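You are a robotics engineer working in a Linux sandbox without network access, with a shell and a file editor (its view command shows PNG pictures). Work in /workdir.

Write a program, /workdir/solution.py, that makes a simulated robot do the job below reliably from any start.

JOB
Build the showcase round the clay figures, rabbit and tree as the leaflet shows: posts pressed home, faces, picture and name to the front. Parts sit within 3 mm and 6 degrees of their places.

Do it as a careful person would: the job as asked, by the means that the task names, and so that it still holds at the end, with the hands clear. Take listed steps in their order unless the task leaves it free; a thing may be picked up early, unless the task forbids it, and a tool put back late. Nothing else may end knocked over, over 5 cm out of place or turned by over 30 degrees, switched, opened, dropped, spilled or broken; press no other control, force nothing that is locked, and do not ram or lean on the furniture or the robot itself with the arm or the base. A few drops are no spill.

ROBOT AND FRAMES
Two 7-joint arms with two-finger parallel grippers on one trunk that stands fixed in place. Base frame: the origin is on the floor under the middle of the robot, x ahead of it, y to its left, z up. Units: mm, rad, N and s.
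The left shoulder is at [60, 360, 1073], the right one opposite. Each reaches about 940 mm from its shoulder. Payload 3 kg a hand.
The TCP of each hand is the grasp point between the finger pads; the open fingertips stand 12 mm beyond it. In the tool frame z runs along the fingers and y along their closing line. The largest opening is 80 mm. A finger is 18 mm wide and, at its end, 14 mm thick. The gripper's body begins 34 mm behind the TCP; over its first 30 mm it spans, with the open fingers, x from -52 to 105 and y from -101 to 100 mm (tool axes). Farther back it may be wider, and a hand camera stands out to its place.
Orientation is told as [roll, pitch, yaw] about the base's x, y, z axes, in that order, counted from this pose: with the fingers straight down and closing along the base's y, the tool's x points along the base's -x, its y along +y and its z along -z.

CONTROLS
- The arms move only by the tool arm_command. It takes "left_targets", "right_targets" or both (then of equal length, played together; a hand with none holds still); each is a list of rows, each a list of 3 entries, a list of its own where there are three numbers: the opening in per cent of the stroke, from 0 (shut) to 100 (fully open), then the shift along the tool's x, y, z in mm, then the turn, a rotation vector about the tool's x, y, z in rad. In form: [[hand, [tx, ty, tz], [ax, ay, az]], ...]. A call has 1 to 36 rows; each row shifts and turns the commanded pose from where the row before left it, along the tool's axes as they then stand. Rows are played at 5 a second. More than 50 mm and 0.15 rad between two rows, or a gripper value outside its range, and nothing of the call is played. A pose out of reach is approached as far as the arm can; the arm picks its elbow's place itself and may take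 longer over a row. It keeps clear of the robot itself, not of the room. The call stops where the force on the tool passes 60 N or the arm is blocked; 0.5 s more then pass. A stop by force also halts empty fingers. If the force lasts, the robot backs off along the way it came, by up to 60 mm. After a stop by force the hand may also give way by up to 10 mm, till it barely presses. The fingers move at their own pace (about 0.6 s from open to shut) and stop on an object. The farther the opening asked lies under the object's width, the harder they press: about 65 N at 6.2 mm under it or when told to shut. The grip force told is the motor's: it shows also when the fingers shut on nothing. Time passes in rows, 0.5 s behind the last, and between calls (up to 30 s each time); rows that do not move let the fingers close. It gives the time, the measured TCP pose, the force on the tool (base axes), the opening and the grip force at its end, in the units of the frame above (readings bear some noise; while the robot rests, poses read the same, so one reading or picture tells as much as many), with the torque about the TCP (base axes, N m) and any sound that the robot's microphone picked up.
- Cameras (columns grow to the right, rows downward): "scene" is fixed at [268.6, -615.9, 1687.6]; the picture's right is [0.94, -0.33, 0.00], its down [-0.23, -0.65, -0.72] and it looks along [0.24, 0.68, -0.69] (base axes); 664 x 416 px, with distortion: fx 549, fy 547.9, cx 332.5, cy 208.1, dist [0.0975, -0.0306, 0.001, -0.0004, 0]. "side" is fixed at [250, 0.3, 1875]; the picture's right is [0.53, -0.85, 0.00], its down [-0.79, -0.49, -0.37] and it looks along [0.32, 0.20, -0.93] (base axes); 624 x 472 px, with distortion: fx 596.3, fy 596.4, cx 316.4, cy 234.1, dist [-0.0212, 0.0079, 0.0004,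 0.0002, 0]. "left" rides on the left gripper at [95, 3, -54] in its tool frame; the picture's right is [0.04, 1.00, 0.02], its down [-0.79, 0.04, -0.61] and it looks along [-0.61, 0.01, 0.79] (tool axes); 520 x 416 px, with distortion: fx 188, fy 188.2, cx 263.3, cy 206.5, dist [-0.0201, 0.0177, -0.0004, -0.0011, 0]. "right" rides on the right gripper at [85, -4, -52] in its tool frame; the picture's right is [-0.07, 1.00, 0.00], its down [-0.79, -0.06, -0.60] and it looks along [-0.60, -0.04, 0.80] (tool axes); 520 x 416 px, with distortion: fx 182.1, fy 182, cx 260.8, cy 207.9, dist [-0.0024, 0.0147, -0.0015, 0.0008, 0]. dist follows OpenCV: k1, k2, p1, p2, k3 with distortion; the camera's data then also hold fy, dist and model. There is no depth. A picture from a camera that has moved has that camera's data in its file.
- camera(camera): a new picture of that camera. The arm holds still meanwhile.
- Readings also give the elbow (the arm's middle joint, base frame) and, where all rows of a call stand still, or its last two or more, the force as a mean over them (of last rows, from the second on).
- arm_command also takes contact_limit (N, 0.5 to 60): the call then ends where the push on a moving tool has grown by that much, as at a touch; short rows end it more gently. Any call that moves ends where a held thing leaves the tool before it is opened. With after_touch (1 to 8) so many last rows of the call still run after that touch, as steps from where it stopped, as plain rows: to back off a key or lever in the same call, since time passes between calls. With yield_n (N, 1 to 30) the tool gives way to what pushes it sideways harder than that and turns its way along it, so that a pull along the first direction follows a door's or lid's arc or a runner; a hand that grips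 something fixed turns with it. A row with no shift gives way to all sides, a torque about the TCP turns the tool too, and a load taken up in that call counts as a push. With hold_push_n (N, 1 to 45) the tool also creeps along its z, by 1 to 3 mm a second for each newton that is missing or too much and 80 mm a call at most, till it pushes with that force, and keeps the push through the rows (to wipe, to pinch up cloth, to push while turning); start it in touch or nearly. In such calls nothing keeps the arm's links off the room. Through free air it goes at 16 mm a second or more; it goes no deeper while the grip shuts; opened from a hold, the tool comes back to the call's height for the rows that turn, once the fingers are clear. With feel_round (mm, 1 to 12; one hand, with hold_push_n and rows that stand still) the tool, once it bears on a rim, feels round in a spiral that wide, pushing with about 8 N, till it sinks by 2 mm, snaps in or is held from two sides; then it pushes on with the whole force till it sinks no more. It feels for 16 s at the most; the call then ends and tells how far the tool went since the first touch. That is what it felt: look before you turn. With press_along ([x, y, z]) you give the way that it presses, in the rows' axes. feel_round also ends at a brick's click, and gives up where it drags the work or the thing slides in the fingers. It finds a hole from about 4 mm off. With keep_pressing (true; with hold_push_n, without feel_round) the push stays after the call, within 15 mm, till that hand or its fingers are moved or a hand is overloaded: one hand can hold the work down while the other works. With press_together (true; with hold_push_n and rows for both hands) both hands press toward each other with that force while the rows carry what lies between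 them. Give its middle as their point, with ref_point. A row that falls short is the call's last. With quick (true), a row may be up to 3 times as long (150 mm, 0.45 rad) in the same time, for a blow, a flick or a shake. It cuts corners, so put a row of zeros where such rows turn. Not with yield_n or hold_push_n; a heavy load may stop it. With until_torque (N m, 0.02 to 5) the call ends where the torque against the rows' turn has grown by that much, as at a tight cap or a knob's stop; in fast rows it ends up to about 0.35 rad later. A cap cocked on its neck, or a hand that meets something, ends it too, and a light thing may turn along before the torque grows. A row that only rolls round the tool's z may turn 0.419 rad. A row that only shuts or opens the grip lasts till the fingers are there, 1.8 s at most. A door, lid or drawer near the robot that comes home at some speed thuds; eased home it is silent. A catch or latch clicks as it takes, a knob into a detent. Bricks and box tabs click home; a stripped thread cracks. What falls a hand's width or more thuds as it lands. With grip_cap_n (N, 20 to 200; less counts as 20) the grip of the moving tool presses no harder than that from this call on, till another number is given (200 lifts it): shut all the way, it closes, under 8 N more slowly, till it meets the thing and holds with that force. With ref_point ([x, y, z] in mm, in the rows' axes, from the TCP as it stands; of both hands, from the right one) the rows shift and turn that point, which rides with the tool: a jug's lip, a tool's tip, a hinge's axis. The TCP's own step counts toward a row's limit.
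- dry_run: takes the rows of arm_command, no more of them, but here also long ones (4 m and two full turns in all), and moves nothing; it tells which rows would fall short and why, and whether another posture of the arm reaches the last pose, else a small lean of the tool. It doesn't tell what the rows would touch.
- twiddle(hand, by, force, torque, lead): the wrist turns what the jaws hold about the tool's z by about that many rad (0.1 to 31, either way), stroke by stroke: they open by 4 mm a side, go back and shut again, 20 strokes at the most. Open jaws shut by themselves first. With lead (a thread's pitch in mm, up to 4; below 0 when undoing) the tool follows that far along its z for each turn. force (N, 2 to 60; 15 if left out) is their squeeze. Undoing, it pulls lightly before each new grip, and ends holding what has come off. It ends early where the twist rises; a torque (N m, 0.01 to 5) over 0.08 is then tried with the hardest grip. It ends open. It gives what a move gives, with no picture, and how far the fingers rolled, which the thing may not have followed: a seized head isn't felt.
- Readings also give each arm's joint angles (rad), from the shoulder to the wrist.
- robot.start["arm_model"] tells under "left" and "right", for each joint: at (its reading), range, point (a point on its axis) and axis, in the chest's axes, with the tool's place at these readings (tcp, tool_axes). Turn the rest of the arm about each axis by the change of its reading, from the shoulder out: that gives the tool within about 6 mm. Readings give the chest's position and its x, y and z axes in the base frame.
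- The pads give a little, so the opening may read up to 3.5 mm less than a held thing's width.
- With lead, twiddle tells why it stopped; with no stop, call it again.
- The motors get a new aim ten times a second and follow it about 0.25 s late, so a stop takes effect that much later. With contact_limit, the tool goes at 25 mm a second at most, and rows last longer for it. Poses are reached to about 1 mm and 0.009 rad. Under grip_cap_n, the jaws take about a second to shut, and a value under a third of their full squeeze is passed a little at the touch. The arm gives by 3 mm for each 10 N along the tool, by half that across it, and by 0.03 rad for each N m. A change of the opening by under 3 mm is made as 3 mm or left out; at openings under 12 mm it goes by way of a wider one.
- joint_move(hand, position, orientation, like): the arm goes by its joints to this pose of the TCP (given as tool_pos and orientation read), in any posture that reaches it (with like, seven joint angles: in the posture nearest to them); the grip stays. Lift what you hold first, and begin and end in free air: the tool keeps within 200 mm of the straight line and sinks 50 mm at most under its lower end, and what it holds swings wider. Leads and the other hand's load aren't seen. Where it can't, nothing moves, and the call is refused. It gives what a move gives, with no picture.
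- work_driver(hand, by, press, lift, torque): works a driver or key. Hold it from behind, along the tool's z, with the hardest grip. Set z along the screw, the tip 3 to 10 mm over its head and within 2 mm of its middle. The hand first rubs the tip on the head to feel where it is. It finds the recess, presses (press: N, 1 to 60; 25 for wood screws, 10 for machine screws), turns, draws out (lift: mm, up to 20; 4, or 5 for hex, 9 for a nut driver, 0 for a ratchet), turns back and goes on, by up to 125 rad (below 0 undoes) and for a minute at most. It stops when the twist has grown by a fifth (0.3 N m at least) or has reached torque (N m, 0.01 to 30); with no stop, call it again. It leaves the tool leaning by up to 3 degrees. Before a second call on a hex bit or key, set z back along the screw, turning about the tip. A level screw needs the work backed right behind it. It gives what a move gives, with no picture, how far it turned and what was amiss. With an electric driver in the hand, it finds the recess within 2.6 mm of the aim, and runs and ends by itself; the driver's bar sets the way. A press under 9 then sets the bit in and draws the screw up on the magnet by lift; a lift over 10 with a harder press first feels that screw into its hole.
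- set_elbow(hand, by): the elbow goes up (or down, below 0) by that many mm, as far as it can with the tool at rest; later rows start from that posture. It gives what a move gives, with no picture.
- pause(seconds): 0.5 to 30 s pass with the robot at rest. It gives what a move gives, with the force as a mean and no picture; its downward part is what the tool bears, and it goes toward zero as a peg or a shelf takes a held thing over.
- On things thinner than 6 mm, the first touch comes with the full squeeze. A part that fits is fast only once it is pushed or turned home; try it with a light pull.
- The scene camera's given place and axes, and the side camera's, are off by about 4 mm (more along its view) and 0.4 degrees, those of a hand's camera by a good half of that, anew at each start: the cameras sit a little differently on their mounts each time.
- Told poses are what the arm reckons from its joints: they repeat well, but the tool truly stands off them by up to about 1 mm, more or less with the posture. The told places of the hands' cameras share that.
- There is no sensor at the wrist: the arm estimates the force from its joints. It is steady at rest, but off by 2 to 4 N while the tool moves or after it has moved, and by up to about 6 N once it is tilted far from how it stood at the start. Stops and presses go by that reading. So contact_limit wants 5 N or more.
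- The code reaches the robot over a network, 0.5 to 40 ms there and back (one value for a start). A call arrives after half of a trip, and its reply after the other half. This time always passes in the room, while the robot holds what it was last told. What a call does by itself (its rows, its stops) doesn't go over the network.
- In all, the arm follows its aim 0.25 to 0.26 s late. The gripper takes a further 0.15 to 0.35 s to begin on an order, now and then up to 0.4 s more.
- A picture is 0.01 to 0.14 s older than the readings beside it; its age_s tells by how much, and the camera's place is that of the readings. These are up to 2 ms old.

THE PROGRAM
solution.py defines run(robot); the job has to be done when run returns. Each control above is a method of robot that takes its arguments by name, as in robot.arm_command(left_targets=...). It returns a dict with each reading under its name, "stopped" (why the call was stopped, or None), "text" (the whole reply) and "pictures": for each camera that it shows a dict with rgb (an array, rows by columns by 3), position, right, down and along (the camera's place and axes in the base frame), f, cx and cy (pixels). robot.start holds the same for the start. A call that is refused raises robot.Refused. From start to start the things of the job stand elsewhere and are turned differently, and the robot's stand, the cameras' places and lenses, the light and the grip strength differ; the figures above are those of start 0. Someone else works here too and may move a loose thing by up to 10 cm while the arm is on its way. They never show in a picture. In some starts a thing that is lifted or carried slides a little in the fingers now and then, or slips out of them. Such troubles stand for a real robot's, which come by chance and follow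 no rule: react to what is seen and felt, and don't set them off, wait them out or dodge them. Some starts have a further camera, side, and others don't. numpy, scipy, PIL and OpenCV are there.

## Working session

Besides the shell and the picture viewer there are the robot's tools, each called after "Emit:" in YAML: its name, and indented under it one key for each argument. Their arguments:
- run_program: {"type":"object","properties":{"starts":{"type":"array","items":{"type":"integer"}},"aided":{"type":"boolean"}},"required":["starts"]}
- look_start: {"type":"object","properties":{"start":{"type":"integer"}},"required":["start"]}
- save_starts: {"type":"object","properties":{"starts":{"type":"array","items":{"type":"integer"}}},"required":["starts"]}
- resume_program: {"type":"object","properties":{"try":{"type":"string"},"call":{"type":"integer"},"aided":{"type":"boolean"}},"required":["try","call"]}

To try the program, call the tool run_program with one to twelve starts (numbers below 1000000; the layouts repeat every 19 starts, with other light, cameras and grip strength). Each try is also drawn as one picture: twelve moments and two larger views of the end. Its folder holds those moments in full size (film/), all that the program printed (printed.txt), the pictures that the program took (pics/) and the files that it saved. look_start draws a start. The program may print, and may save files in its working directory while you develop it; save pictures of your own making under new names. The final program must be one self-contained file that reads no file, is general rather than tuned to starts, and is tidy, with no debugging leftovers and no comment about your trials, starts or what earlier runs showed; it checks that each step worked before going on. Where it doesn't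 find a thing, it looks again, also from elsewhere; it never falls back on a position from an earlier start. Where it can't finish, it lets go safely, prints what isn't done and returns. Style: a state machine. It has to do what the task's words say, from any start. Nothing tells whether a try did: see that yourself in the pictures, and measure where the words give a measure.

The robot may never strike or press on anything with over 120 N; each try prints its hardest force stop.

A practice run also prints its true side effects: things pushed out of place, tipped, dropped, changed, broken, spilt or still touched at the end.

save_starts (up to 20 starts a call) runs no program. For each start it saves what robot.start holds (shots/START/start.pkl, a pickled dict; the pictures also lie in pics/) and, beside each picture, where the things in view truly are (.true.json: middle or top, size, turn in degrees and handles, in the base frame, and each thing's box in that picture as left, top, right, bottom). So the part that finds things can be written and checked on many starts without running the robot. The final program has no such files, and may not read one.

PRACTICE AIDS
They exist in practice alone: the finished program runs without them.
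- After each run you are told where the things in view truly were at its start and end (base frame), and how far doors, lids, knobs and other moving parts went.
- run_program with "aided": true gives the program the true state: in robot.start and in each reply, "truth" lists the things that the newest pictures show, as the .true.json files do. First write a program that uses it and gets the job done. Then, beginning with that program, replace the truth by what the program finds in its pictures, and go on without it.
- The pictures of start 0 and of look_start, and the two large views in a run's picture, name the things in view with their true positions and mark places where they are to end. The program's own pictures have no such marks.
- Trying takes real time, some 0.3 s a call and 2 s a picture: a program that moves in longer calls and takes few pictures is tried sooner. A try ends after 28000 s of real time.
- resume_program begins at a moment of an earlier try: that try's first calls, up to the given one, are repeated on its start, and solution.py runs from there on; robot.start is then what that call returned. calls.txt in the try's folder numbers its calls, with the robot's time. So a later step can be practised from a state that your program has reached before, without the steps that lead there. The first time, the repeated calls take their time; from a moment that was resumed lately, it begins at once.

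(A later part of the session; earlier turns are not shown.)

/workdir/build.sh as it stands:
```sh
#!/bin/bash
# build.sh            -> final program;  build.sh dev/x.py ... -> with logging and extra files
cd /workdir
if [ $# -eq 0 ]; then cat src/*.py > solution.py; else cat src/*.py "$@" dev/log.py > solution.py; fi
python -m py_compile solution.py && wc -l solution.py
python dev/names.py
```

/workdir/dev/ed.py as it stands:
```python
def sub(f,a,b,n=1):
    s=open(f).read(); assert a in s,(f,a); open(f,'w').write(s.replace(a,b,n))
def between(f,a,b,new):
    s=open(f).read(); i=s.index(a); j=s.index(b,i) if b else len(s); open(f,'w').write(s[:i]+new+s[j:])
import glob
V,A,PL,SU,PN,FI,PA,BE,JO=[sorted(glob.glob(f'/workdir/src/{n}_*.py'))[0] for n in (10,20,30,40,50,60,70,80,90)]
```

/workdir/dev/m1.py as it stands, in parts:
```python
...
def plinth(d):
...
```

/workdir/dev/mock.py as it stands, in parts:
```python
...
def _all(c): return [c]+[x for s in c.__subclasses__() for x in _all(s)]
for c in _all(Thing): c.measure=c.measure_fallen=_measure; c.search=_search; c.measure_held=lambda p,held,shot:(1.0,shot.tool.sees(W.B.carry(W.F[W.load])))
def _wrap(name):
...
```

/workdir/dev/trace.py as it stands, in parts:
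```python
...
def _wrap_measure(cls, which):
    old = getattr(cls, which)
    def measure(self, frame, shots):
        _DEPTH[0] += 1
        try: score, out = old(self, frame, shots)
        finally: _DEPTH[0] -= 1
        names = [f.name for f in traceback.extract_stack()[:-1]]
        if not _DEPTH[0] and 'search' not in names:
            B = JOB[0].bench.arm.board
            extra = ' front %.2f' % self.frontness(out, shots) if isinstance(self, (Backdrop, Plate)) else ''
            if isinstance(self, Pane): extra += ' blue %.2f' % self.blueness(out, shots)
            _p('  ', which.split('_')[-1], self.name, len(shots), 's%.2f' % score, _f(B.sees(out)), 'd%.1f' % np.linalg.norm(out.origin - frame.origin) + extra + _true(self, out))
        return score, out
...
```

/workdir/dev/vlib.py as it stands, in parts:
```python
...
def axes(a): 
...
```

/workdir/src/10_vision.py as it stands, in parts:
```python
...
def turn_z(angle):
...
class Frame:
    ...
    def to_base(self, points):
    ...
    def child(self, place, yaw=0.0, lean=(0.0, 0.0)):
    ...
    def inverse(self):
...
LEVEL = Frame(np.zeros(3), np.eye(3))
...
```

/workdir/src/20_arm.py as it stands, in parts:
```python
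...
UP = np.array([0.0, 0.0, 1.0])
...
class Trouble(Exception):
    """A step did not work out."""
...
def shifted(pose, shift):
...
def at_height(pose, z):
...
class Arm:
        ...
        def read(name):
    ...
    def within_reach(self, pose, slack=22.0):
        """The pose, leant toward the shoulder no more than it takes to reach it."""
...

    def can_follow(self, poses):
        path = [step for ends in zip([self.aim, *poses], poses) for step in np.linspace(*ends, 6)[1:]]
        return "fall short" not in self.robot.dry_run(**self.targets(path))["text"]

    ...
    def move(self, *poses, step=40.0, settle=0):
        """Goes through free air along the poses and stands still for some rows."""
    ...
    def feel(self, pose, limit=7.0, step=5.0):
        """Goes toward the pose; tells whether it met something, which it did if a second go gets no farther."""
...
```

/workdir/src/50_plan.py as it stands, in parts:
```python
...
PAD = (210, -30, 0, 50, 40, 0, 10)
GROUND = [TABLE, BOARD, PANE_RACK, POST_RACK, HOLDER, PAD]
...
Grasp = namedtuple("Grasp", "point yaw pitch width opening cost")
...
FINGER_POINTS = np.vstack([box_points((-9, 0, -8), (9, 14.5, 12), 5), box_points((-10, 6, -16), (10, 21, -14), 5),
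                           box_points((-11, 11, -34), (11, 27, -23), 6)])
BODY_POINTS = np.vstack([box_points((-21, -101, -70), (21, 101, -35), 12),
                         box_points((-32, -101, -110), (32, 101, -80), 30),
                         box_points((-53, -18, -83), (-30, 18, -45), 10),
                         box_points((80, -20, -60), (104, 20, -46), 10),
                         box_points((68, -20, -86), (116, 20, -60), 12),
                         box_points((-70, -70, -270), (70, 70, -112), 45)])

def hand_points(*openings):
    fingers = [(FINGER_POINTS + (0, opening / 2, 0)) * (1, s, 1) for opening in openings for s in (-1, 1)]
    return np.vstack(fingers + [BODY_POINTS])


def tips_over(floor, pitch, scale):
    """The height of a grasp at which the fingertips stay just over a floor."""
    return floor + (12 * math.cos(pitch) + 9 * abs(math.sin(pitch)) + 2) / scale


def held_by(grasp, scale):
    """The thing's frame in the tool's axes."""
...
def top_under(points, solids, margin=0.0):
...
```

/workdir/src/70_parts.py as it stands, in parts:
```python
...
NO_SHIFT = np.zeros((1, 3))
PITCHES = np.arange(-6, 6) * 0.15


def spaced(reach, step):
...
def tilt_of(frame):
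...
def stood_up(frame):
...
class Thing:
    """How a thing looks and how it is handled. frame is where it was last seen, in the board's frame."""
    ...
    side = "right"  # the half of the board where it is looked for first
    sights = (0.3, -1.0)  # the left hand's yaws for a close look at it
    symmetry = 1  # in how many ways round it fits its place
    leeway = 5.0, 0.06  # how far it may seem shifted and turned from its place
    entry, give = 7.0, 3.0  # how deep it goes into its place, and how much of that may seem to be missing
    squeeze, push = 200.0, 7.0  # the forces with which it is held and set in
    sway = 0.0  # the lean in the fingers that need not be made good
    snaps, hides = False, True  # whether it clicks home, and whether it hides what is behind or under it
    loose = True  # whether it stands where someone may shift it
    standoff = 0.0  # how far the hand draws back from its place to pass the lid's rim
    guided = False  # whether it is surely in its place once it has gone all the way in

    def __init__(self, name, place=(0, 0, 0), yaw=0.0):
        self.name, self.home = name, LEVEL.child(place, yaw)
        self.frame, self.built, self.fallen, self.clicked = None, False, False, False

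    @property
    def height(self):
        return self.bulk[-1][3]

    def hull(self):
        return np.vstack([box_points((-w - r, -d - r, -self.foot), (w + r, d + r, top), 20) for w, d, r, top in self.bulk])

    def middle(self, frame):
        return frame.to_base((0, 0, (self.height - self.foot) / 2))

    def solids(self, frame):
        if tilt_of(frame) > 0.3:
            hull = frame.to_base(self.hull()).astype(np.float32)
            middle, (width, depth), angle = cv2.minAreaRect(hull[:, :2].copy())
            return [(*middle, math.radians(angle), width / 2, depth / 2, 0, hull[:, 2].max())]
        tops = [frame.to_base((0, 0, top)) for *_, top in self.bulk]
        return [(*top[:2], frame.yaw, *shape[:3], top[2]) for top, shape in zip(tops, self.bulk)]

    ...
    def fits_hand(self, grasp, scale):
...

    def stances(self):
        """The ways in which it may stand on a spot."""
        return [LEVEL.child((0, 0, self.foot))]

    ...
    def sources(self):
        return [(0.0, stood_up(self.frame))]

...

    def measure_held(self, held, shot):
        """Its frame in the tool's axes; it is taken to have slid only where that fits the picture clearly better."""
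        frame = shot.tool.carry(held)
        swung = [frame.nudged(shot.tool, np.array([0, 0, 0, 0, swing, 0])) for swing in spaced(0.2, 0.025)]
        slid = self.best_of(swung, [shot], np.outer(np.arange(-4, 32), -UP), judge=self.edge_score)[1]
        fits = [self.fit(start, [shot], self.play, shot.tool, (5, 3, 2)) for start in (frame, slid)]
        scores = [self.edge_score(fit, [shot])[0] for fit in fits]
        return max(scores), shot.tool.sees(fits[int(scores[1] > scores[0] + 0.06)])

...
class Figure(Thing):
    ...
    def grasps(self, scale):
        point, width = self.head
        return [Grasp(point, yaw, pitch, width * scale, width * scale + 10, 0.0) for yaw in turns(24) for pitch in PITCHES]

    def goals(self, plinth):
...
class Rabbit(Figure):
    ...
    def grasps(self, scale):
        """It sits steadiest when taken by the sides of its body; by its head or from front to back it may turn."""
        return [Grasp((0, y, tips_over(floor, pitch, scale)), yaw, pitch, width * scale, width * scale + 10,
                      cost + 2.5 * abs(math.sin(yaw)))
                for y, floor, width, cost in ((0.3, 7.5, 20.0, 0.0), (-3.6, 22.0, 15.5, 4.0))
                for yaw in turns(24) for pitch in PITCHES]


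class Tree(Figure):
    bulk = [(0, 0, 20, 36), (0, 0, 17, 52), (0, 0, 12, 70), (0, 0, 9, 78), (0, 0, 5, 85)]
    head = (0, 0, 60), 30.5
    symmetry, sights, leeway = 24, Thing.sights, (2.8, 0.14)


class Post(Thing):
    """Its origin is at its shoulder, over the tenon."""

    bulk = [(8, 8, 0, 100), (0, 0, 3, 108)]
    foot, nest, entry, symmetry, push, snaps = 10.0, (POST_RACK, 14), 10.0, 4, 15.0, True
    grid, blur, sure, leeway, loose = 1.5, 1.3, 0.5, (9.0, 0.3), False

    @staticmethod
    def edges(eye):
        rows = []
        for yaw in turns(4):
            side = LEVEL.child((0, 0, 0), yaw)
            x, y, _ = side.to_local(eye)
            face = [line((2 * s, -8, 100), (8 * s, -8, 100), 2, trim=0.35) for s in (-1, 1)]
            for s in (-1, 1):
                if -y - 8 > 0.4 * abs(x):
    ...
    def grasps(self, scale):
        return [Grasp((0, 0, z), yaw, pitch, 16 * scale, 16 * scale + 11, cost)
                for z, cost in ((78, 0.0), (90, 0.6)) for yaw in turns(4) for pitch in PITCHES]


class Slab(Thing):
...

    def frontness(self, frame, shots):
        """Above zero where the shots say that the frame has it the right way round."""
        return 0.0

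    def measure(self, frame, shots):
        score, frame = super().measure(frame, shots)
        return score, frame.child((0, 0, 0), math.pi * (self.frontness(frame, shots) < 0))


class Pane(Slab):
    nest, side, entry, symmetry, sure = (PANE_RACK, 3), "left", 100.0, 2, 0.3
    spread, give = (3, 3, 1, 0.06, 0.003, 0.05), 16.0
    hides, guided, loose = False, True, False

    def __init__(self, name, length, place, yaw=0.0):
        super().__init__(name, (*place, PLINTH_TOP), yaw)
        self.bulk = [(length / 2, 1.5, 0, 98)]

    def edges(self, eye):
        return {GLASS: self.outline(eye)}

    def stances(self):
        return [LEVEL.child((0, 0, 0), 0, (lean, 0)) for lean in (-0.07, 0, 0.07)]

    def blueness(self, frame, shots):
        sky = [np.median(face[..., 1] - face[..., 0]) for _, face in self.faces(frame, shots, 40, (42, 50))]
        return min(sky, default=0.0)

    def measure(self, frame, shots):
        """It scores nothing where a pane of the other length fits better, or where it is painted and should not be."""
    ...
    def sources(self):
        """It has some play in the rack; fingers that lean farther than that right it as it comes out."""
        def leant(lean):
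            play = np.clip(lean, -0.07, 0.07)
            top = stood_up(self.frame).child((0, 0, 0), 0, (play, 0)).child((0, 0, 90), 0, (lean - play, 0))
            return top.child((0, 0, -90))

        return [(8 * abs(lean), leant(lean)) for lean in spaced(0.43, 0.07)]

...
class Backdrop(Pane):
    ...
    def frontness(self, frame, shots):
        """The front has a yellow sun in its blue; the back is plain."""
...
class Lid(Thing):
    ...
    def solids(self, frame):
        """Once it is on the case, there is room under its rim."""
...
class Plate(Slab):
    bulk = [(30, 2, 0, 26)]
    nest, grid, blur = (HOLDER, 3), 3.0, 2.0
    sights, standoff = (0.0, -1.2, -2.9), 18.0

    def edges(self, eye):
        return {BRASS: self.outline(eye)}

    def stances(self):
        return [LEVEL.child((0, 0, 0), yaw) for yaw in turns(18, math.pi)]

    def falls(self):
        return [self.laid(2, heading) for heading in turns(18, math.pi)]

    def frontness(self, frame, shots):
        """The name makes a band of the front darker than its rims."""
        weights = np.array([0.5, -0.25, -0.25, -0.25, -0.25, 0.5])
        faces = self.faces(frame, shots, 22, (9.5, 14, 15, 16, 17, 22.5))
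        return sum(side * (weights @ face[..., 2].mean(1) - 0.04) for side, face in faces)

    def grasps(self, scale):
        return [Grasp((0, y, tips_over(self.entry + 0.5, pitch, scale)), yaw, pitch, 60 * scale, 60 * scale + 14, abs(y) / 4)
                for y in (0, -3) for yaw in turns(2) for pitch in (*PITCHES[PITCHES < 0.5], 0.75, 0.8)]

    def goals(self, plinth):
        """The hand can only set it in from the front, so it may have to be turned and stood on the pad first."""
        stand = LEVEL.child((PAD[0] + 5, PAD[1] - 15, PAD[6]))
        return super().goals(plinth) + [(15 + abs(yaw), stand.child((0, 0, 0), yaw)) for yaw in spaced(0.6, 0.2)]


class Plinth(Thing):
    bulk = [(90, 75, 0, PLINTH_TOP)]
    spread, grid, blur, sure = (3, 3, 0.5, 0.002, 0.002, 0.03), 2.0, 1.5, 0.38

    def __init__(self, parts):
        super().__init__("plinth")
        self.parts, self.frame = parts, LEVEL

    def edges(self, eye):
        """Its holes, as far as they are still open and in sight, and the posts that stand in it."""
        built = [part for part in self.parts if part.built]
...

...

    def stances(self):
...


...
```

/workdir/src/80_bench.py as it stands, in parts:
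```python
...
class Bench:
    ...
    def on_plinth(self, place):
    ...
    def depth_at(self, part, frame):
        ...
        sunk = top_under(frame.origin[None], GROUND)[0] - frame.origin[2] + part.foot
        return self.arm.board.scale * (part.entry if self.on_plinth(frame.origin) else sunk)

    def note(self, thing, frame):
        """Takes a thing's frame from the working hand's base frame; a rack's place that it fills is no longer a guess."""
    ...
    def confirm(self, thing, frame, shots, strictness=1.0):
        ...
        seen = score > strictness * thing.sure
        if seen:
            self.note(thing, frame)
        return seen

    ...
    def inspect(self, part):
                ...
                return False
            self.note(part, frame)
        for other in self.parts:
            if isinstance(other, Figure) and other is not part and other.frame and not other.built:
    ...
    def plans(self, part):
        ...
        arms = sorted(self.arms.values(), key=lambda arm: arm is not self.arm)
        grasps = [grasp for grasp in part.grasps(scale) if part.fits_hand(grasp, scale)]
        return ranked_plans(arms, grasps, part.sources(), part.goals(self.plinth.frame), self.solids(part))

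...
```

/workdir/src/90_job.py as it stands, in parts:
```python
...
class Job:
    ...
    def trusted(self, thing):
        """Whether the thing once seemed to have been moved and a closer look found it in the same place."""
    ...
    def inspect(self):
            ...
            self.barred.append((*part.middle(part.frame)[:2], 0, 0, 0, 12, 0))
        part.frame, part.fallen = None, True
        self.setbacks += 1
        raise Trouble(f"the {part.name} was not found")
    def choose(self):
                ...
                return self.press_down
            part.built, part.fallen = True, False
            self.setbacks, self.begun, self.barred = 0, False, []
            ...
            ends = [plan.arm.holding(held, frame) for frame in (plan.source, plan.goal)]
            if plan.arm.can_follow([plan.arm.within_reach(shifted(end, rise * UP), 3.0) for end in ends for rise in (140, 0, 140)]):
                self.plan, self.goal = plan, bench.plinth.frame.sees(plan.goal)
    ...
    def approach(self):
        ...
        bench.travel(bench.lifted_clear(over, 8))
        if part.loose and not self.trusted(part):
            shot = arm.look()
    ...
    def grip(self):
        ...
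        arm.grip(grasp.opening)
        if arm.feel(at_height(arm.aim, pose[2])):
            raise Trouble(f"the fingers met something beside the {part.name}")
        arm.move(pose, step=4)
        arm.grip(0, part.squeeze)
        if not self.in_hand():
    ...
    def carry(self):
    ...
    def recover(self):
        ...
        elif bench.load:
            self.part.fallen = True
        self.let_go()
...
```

```bash
cd /workdir && cat > /tmp/e.py <<'EOF'
exec(open('/workdir/dev/ed.py').read())
sub(PA,'PITCHES = np.arange(-6, 6) * 0.15\n','PITCHES = np.arange(-7, 6) * 0.15\nSTEEP_PITCHES = (-1.2, 0.75, 0.9, 1.05, 1.2)\n')
sub(PA,'''    def hull(self):''','''    @property
    def lying(self):
        return tilt_of(self.frame) > 0.8

    @property
    def pitches(self):
        """A thing that lies is taken at such a slant that the hand can stand it up."""
        return STEEP_PITCHES if self.lying else PITCHES

    def hull(self):''')
sub(PA,'''    def stances(self):
        """The ways in which it may stand on a spot."""''','''    def raised(self, grasp, ground, scale):
        """The grasp, moved up till the fingertips clear the ground on which the thing lies."""
        tips = self.frame.carry(held_by(grasp, scale).inverse()).to_base(finger_points(grasp.opening))
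        rise = np.clip(np.max(top_under(tips, ground, 2) + 1.0 - tips[:, 2]), 0, self.most_raised)
        return grasp._replace(point=grasp.point + rise * self.frame.axes[2], cost=grasp.cost + rise / 5)

    def stances(self):
        """The ways in which it may stand on a spot."""''')
sub(PA,'    loose = True  #','    most_raised = 6.0  # how far over its middle it can still be gripped when it lies\n    loose = True  #')
sub(PA,'        return [(0.0, stood_up(self.frame))]','        return [(0.0, self.frame if self.fallen and tilt_of(self.frame) > 0.06 else stood_up(self.frame))]')
between(PN,'def hand_points(','def tips_over','''def finger_points(opening):
    return np.vstack([(FINGER_POINTS + (0, opening / 2, 0)) * (1, s, 1) for s in (-1, 1)])


def hand_points(*openings):
    return np.vstack([BODY_POINTS, *map(finger_points, openings)])


''')
sub(PA,'''        return [Grasp(point, yaw, pitch, width * scale, width * scale + 10, 0.0) for yaw in turns(24) for pitch in PITCHES]''','''        return [Grasp(point, yaw, pitch, width * scale, width * scale + 10, 0.0)
                for yaw in turns(48) for pitch in self.pitches]''')
between(PA,'        return [Grasp((0, y, tips_over(floor, pitch, scale))','\n\nclass Tree','''        return [Grasp((0, y, tips_over(floor, pitch, scale)) - 4 * math.sin(pitch) * turn_z(yaw)[:, 1], yaw, pitch,
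                      width * scale, width * scale + 10, cost + 2.5 * abs(math.sin(yaw)))
                for y, floor, width, cost in ((0.3, 7.5, 20.0, 0.0), (-3.6, 22.0, 15.5, 4.0))
                for yaw in turns(48) for pitch in self.pitches]
''')
sub(PA,'for z, cost in ((78, 0.0), (90, 0.6)) for yaw in turns(4) for pitch in PITCHES]','for z, cost in ((78, 0.0), (90, 0.6), (55, 1.0)) for yaw in turns(4) for pitch in self.pitches]')
sub(PA,'''(9.0, 0.3), False
''','''(9.0, 0.3), False
    most_raised = 11.0
''')
sub(PA,'[(8 * abs(lean), leant(lean))','[(5 * abs(lean), leant(lean))')
# orientation is read apart from measuring
sub(PA,'''    def measure_held(self, held, shot):
        """Its frame in''','''    def oriented(self, frame, shots):
        """The frame, turned the way round that the shots show."""
        return frame

    def measure_held(self, held, shot):
        """Its frame in''')
between(PA,'''    def measure(self, frame, shots):
        score, frame = super().measure(frame, shots)
        return score, frame.child''','\n\nclass Pane','''    def oriented(self, frame, shots):
        return frame.child((0, 0, 0), math.pi * (self.frontness(frame, shots) < 0))
''')
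between(PA,'''    def frontness(self, frame, shots):
        """The name makes''','\n\nclass Plinth','''    def frontness(self, frame, shots):
        """The name makes a band in the upper part of the front darker than the rest."""
        weights = np.array([0.5, -0.25, -0.25, -0.25, -0.25, 0.5])
        faces = self.faces(frame, shots, 22, (9.5, 14, 15, 16, 17, 22.5))
        return sum(side * (max(weights @ face[..., 2].mean(1), 0) - 0.04) for side, face in faces)

    def oriented(self, frame, shots):
        """Where it stands on its head, that is noted, and the frame is still an upright one."""
        ends = [frame, frame.child((0, 0, self.height), 0, (0, math.pi))][:1 + self.toppled]
        frame = max((end.child((0, 0, 0), yaw) for end in ends for yaw in turns(2)), key=lambda way: self.frontness(way, shots))
        self.inverted = tilt_of(frame) > 2.5
        return frame.child((0, 0, self.height), 0, (0, math.pi)) if self.inverted else frame

    def grasps(self, scale):
        ways = [(self.entry + 0.5, pitch) for pitch in (*PITCHES[PITCHES < 0.5], 0.75, 0.8)]
        if self.lying:
            ways = [(0.5, pitch) for pitch in STEEP_PITCHES]
        return [Grasp((0, y, tips_over(floor, pitch, scale)), yaw, pitch, 60 * scale, 60 * scale + 14, abs(y) / 4)
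                for y in (0, -3) for yaw in turns(2) for floor, pitch in ways]

    def goals(self, plinth):
        """The hand can only set it in from the front, so it may have to be turned and stood on the pad first.

        From its head it is leant back on the pad, so that it comes to lie there with the name up."""
        stands = [(15 + abs(yaw), LEVEL.child((PAD[0] + 5, PAD[1] - 15, PAD[6]), yaw)) for yaw in spaced(3.1, 0.25)]
        if self.inverted:
            return [(abs(abs(stand.yaw) - 2), stand.child((0, 0, 1), 0, (-0.45, 0))) for _, stand in stands]
        return super().goals(plinth) + stands
''')
sub(PA,'    sights, standoff = (0.0, -1.2, -2.9), 18.0\n','    sights, standoff, most_raised, inverted = (0.0, -1.2, -2.9), 18.0, 16.5, False\n')
sub(PA,'''        self.frame, self.built, self.fallen, self.clicked = None, False, False, False
''','''        self.frame, self.built, self.clicked = None, False, False
        self.fallen, self.toppled = False, False  # whether it may have fallen since it was last set down, or ever

    def lose(self):
        self.fallen = self.toppled = True
''')
sub(JO,'        part.frame, part.fallen = None, True\n','        part.frame = None\n        part.lose()\n')
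sub(JO,'            self.part.fallen = True','            self.part.lose()')
sub(JO,'            part.fallen = True','            part.lose()')
sub(BE,'''        if seen:
            self.note(thing, frame)''','''        if seen:
            self.note(thing, thing.oriented(frame, shots))''')
sub(BE,'''            self.note(part, frame)
        for other''','''            self.note(part, part.oriented(frame, shots))
        for other''')
sub(BE,'''        grasps = [grasp for grasp in part.grasps(scale) if part.fits_hand(grasp, scale)]
''','''        ground = GROUND + self.plinth.solids(self.plinth.frame)
        grasps = [part.raised(grasp, ground, scale) if part.lying else grasp for grasp in part.grasps(scale)]
        grasps = [grasp for grasp in grasps if part.fits_hand(grasp, scale)]
''')
sub(BE,'''        return self.arm.board.scale * (part.entry if self.on_plinth(frame.origin) else sunk)''','''        return self.arm.board.scale * (part.entry if self.on_plinth(frame.origin) else sunk) * (tilt_of(frame) < 0.8)''')
sub(JO,'''            if plan.arm.can_follow([plan.arm.within_reach(shifted(end, rise * UP), 3.0) for end in ends for rise in (140, 0, 140)]):''','''            if plan.arm.can_follow([shifted(end, rise * UP) for end in ends for rise in (140, 0, 140)]):''')
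sub(A,'''    def can_follow(self, poses):
''','''    def can_follow(self, poses):
        poses = [self.within_reach(pose, 3.0) for pose in poses]
''')
sub(JO,'if part.loose and not self.trusted(part):','if part.loose and not part.fallen and not self.trusted(part):')
sub(JO,'''        if arm.feel(at_height(arm.aim, pose[2])):
            raise Trouble(f"the fingers met something beside the {part.name}")
        arm.move(pose, step=4)
''','''        flat = part.lying and isinstance(part, Slab)
        if arm.feel(at_height(arm.aim, pose[2] - 4 * flat)) and arm.pose[2] > pose[2] + 1.5:
            raise Trouble(f"the fingers met something beside the {part.name}")
        arm.move(at_height(pose, arm.pose[2] + 0.2) if flat else pose, step=4)
''')
sub('/workdir/dev/mock.py',"c.search=_search;","c.search=_search; c.oriented=Thing.oriented;")
EOF
python /tmp/e.py; ./build.sh dev/trace.py
export OMP_NUM_THREADS=1 && (timeout 570 python dev/mock.py 4 6 8 9 > /tmp/o1 2>&1 & timeout 570 python dev/mock.py 11 12 17 > /tmp/o2 2>&1; wait; cat /tmp/o1 /tmp/o2 | sed 's/The showcase is built.;/OK/')
```

```text
1973 solution.py
4 cpu21 calls 347 pics 134 [rabbit l x0 z22 y210 p0.00 l0.00 r4.2 s119] [pink f l x0 z61 y188 p0.00 l0.00 r10.3 s19] OK  
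6 cpu10 calls 71 pics 39 NOROOM rabbit; NOROOM rabbit; NOROOM rabbit; NOROOM rabbit; NOROOM rabbit; Not done: rabbit, pink figure, purple figure, post, post, post, post, backdrop, narrow pane, narrow pane, wide pane, lid, name plate;  
8 cpu23 calls 353 pics 134 [name p r x0 z25 y0 p0.75 l0.00 r4.3 s135] OK  
9 cpu20 calls 348 pics 134 [rabbit l x0 z25 y158 p-0.45 l0.00 r4.4 s193] OK  
11 cpu29 calls 370 pics 141 [rabbit l x0 z24 y38 p0.30 l0.00 r3.8 s46] [pink f r x0 z61 y248 p0.60 l0.00 r4.6 s14] [backdr r x50 z90 y90 p0.60 l0.14 r1.8 s20] [wide p l x0 z90 y-90 p0.00 l0.42 r10.9 s24] [name p r x0 z25 y0 p0.75 l0.00 r4.3 s204] OK  backdr/insert/post:2 backdr/release/post:2 backdr/release/tree:2
12 cpu25 calls 352 pics 134 [backdr r x12 z90 y90 p0.75 l0.00 r2.2 s24] [wide p l x-12 z90 y-90 p0.30 l0.42 r13.2 s18] [name p r x0 z25 y0 p0.75 l0.00 r4.3 s253] OK  
17 cpu21 calls 347 pics 134 [rabbit l x1 z24 y142 p0.60 l0.00 r2.2 s91] OK  rabbit/grip/purple:2
```

```bash
cd /workdir && ls && wc -l src/*
```

```text
__pycache__
build.sh
dev
mont.py
old
pics
runs
shots
solution.py
src
start0
summ.py
summ2.py
v
   12 src/00_head.py
  257 src/10_vision.py
  221 src/20_arm.py
  109 src/30_plinth.py
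   60 src/40_survey.py
  125 src/50_plan.py
  130 src/60_figures.py
  488 src/70_parts.py
  175 src/80_bench.py
  269 src/90_job.py
 1846 total
```

```bash
cd /workdir && cat build.sh && cat src/00_head.py src/10_vision.py
```

```text
#!/bin/bash
# build.sh            -> final program;  build.sh dev/x.py ... -> with logging and extra files
cd /workdir
if [ $# -eq 0 ]; then cat src/*.py > solution.py; else cat src/*.py "$@" dev/log.py > solution.py; fi
python -m py_compile solution.py && wc -l solution.py
python dev/names.py
"""Builds the showcase round the clay figures in the leaflet's order, guided by the hands' cameras and by touch."""

import copy
import heapq
import itertools
import math
from collections import namedtuple

import cv2
import numpy as np
from scipy import ndimage

# ---------------------------------------------------------------- pictures


def turn(vector):
    """Rotation matrix of a rotation vector."""
    return cv2.Rodrigues(np.asarray(vector, float))[0]


def turn_z(angle):
    c, s = math.cos(angle), math.sin(angle)
    return np.array([[c, -s, 0.0], [s, c, 0.0], [0.0, 0.0, 1.0]])


def wrap(angle, period=2 * math.pi):
    return (angle + period / 2) % period - period / 2


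def unit(vectors):
    return vectors / np.maximum(np.linalg.norm(vectors, axis=-1, keepdims=True), 1e-9)


class Frame:
    """Where a thing stands: its origin and axes in the base frame, and its size against the drawing's."""

    def __init__(self, origin, axes, scale=1.0):
        self.origin, self.axes, self.scale = np.array(origin, float), np.array(axes, float), scale

    @property
    def yaw(self):
        return math.atan2(self.axes[1, 0], self.axes[0, 0])

    def to_base(self, points):
        return self.origin + self.scale * np.asarray(points, float) @ self.axes.T

    def to_local(self, points):
        return (np.asarray(points, float) - self.origin) @ self.axes / self.scale

    def child(self, place, yaw=0.0, lean=(0.0, 0.0)):
        return Frame(self.to_base(place), self.axes @ turn([lean[0], lean[1], 0]) @ turn_z(yaw), self.scale)

    def carry(self, inner):
        """The frame that is given in this one's axes, in the base frame."""
        return Frame(self.to_base(inner.origin), self.axes @ inner.axes, self.scale * inner.scale)

    def inverse(self):
        return Frame(self.to_local(np.zeros(3)), self.axes.T, 1 / self.scale)

    def sees(self, other):
        """The other frame in this one's axes."""
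        return self.inverse().carry(other)

    def edges(self, rows):
        return np.c_[self.to_base(rows[:, :3]), rows[:, 3:6] @ self.axes.T, rows[:, 6:9] @ self.axes.T]

    def shifted(self, way):
        return Frame(self.origin + way, self.axes, self.scale)

    def nudged(self, about, change):
        """This frame, shifted along and turned about the axes of another."""
        swing = turn(about.axes @ change[3:])
        return Frame(about.origin + swing @ (self.origin - about.origin) + about.axes @ change[:3],
                     swing @ self.axes, self.scale)


LEVEL = Frame(np.zeros(3), np.eye(3))

# Mixes of the colours: the picture as it is, and those in which glass, brass and paper show dark.
PLAIN, GLASS, BRASS, PAPER = None, (3, -3, 0), (0, -3, 3), (3, 0, -3)


class Shot:
    """A picture with its camera. fix corrects the told place and axes, in the camera's axes."""

    def __init__(self, picture, fix=None):
        self.rgb = np.asarray(picture["rgb"], np.float32)
        u, _, vt = np.linalg.svd([picture["right"], picture["down"], picture["along"]])
        self.told_axes = u @ vt
        self.told_place = np.array(picture["position"], float)
        self.focal = np.array([picture["f"], picture.get("fy", picture["f"])], float)
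        self.centre = np.array([picture["cx"], picture["cy"]], float)
        self.dist = np.array(picture.get("dist", np.zeros(5)), float)
        self.free = np.ones(self.rgb.shape[:2], np.uint8)
        self.tool, self.opening, self.tone, self.maps = None, None, None, {}
        self.correct(np.zeros(6) if fix is None else fix)

    def correct(self, fix):
        self.place = self.told_place + self.told_axes.T @ fix[:3]
        self.axes = turn(fix[3:6]) @ self.told_axes

    def without(self, body):
        """This shot with what the body covers left out."""
        other = copy.copy(self)
        other.free, other.maps = self.free.copy(), {}
        cv2.fillConvexPoly(other.free, cv2.convexHull(np.rint(self.project(body)).astype(np.int32)), 0)
        return other

    def filtered(self, mix):
        """This shot in one tone, mixed from the logarithms of its colours."""
        if mix is None:
            return self
        if mix not in self.maps:
            tone = np.log(cv2.GaussianBlur(self.rgb, (0, 0), 0.6) + 20) @ np.array(mix, np.float32)
            other = self.maps[mix] = copy.copy(self)
            other.rgb, other.maps = 100 * np.exp(np.clip(tone - np.median(tone), -2, 1))[..., None], {}
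        return self.maps[mix]

    def light(self, blur):
        if blur not in self.maps:
            self.maps[blur] = np.log(cv2.GaussianBlur(self.rgb, (0, 0), blur) + 20).reshape(self.rgb.shape)
        return self.maps[blur]

    def project(self, points):
        q = (np.asarray(points, float) - self.place) @ self.axes.T
        depth = np.maximum(q[..., 2], 1.0)
        x, y = np.clip(q[..., 0] / depth, -3, 3), np.clip(q[..., 1] / depth, -3, 3)
        k1, k2, p1, p2, k3 = self.dist
        r = np.minimum(x * x + y * y, 4.0)
        gain = 1 + r * (k1 + r * (k2 + r * k3))
        u = x * gain + 2 * p1 * x * y + p2 * (r + 2 * x * x)
        v = y * gain + p1 * (r + 2 * y * y) + 2 * p2 * x * y
        return np.stack([u, v], -1) * self.focal + self.centre

    def rays(self, pixels):
        matrix = np.array([[self.focal[0], 0, self.centre[0]], [0, self.focal[1], self.centre[1]], [0, 0, 1]])
        flat = cv2.undistortPoints(np.asarray(pixels, float).reshape(-1, 1, 2), matrix, self.dist)[:, 0]
        return unit(np.c_[flat, np.ones(len(flat))] @ self.axes)

    def holds(self, pixels):
        """Which pixels lie in the picture."""
        return np.all((pixels >= 2) & (pixels < np.array(self.free.shape[::-1]) - 3), -1)

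    def shows(self, pixels):
        """Which pixels lie in the picture and are not covered by the hand."""
        inside = self.holds(pixels)
        at = np.rint(pixels * inside[..., None]).astype(int)
        return inside & (self.free[at[..., 1], at[..., 0]] > 0)

    def sample(self, pixels, image=None):
        image = self.rgb if image is None else image
        flat = np.asarray(pixels, np.float32).reshape(-1, 2)
        padded = np.zeros((-(-len(flat) // 1024) * 1024, 2), np.float32)
        padded[:len(flat)] = flat
        out = cv2.remap(image, padded.reshape(-1, 1024, 2), None, cv2.INTER_CUBIC, borderMode=cv2.BORDER_REPLICATE)
        return out.reshape((-1,) + image.shape[2:])[:len(flat)].reshape(pixels.shape[:-1] + image.shape[2:])


# An edge model is an array with a row for each point: its place, the edge's direction there,
# and a direction toward the darker side (zero where that is not known).


def line(a, b, count, dark=(0, 0, 0), trim=0.08):
    a, b = np.asarray(a, float), np.asarray(b, float)
    t = np.linspace(trim, 1 - trim, count)[:, None]
    return np.c_[a + t * (b - a), np.tile(np.r_[unit(b - a), dark], (count, 1))]


def oblong(x, y, z, width, depth, counts, dark_inside=0, trim=0.08):
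    w, d = width / 2, depth / 2
    rows = []
    for s in (-1, 1):
        rows.append(line((x - w, y + s * d, z), (x + w, y + s * d, z), counts[0], (0, -s * dark_inside, 0), trim))
        rows.append(line((x + s * w, y - d, z), (x + s * w, y + d, z), counts[1], (-s * dark_inside, 0, 0), trim))
    return np.vstack(rows)


def ring(x, y, z, radius, count, dark_inside=0):
    a = (np.arange(count) + 0.5) * 2 * math.pi / count
    out = np.c_[np.cos(a), np.sin(a), np.zeros(count)]
    return np.c_[(x, y, z) + radius * out, -out[:, 1], out[:, 0], out[:, 2], -dark_inside * out]


def box_outline(size, eye, step):
    """The outline, dark inside, of a box that stands on the origin."""
    half, middle, rows = np.array(size) / 2, np.array([0, 0, size[2] / 2]), []
    for axis, s, t in itertools.product(range(3), (-1, 1), (-1, 1)):
        along, first, second = np.roll(np.eye(3), -axis, 0) * [[1], [s], [t]]
        centre = middle + (first + second) * half
        if ((eye - centre) @ first > 0) != ((eye - centre) @ second > 0):
            count = math.ceil(size[axis] / step)
            rows.append(line(centre - along * half, centre + along * half, count, -first - second, 0.5 / count))
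    return np.vstack(rows)


def in_picture(shot, edges):
    """The edges' pixels, their directions along and across, and the sign of their dark side."""
    at = shot.project(edges[:, :3])
    along = unit(shot.project(edges[:, :3] + 0.5 * edges[:, 3:6]) - at)
    across = np.c_[-along[:, 1], along[:, 0]]
    dark = shot.project(edges[:, :3] + 0.5 * edges[:, 6:9]) - at
    return at, along, across, np.sign(np.round(np.sum(dark * across, 1), 3))


def edge_votes(shot, edges, shifts, width):
    """How clearly the edges show at each shift, summed over them, and how many of them are in view."""
    _, _, across, sign = in_picture(shot, edges)
    pixels, light = shot.project(edges[:, :3] + shifts[:, None]), shot.light(0.55 * width)
    step = shot.sample(pixels - width * across, light) - shot.sample(pixels + width * across, light)
    step = np.where(sign == 0, np.sqrt(np.mean(step ** 2, 2)), sign * step.mean(2))
    seen = shot.shows(pixels)
    return np.sum(step / (np.abs(step) + 0.12) * seen, 1), seen.sum(1)


def find_edges(shot, edges, reach):
    """Looks across each model edge for the picture's edge: normals, places and whether one was found."""
    at, along, across, sign = in_picture(shot, edges)
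    steps = np.arange(-reach - 1.5, reach + 1.6, 0.5)
    spots = at[:, None, None] + steps[:, None, None] * across[:, None, None]
    profile = shot.sample(spots + np.array([-1.2, 0, 1.2])[:, None] * along[:, None, None]).mean(2)
    slope = (profile[:, 4:] + profile[:, 3:-1] - profile[:, 1:-3] - profile[:, :-4]) / 3
    steps = steps[2:-2]
    strength = np.where(sign[:, None] == 0, np.sqrt((slope ** 2).mean(2)), -sign[:, None] * slope.mean(2))
    mid = strength[:, 1:-1]
    peaks = np.where((mid >= strength[:, :-2]) & (mid > strength[:, 2:]), mid, 0)
    best = np.argmax(peaks * np.exp(-0.5 * (steps[1:-1] / reach) ** 2), 1)
    rows = np.arange(len(at))
    a, b, c = (strength[rows, best + i] for i in range(3))
    shift = steps[best + 1] + 0.25 * np.clip((c - a) / np.maximum(2 * b - a - c, 1e-6), -1, 1)
    found = (peaks[rows, best] > 2.0) & shot.holds(at)
    return across, at + shift[:, None] * across, found


Fit = namedtuple("Fit", "x share rms spread")


def fit_edges(shots, model, start, spread, reaches=(5, 3, 2), visible=None, prior=None):
    """Fits the numbers of model(x, shot) to the edges in the shots; spread says how far each may stray."""
    x, spread = np.array(start, float), np.array(spread, float)
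    prior = x.copy() if prior is None else np.array(prior, float)
    for reach in reaches:
        targets, wanted = [], 0
        for shot in shots:
            edges = model(x, shot)
            across, place, found = find_edges(shot, edges, reach)
            pixels = shot.project(edges[:, :3])
            seen = shot.shows(pixels) if visible is None else shot.holds(pixels) & visible(x, shot, edges)
            wanted += seen.sum()
            targets.append((across, place, found & seen))

        def misses(values):
            parts = []
            for shot, (across, place, use) in zip(shots, targets):
                points = model(values, shot)[use, :3]
                parts.append(np.sum((shot.project(points) - place[use]) * across[use], 1))
            return np.concatenate(parts)

        miss = misses(x)
        jacobian = np.array([misses(x + step) - miss for step in np.diag(spread * 1e-3)]).T * 1e3
        change = np.zeros(len(x))
        for width in (reach, reach / 2, reach / 4, reach / 5):
            weight = 1 / (1 + ((miss + jacobian @ change) / width) ** 2) ** 2
            normal = jacobian.T @ (jacobian * weight[:, None]) + np.eye(len(x))
            change = -np.linalg.solve(normal, jacobian.T @ (weight * miss) + (x - prior) / spread)
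        x = x + change * spread
    miss = misses(x)
    good = np.abs(miss) < 0.8
    rms = float(np.sqrt(np.mean(miss[good] ** 2))) if good.any() else 9.0
    return Fit(x, good.sum() / max(wanted, 12), rms, np.sqrt(np.diag(np.linalg.inv(normal))) * spread)
```

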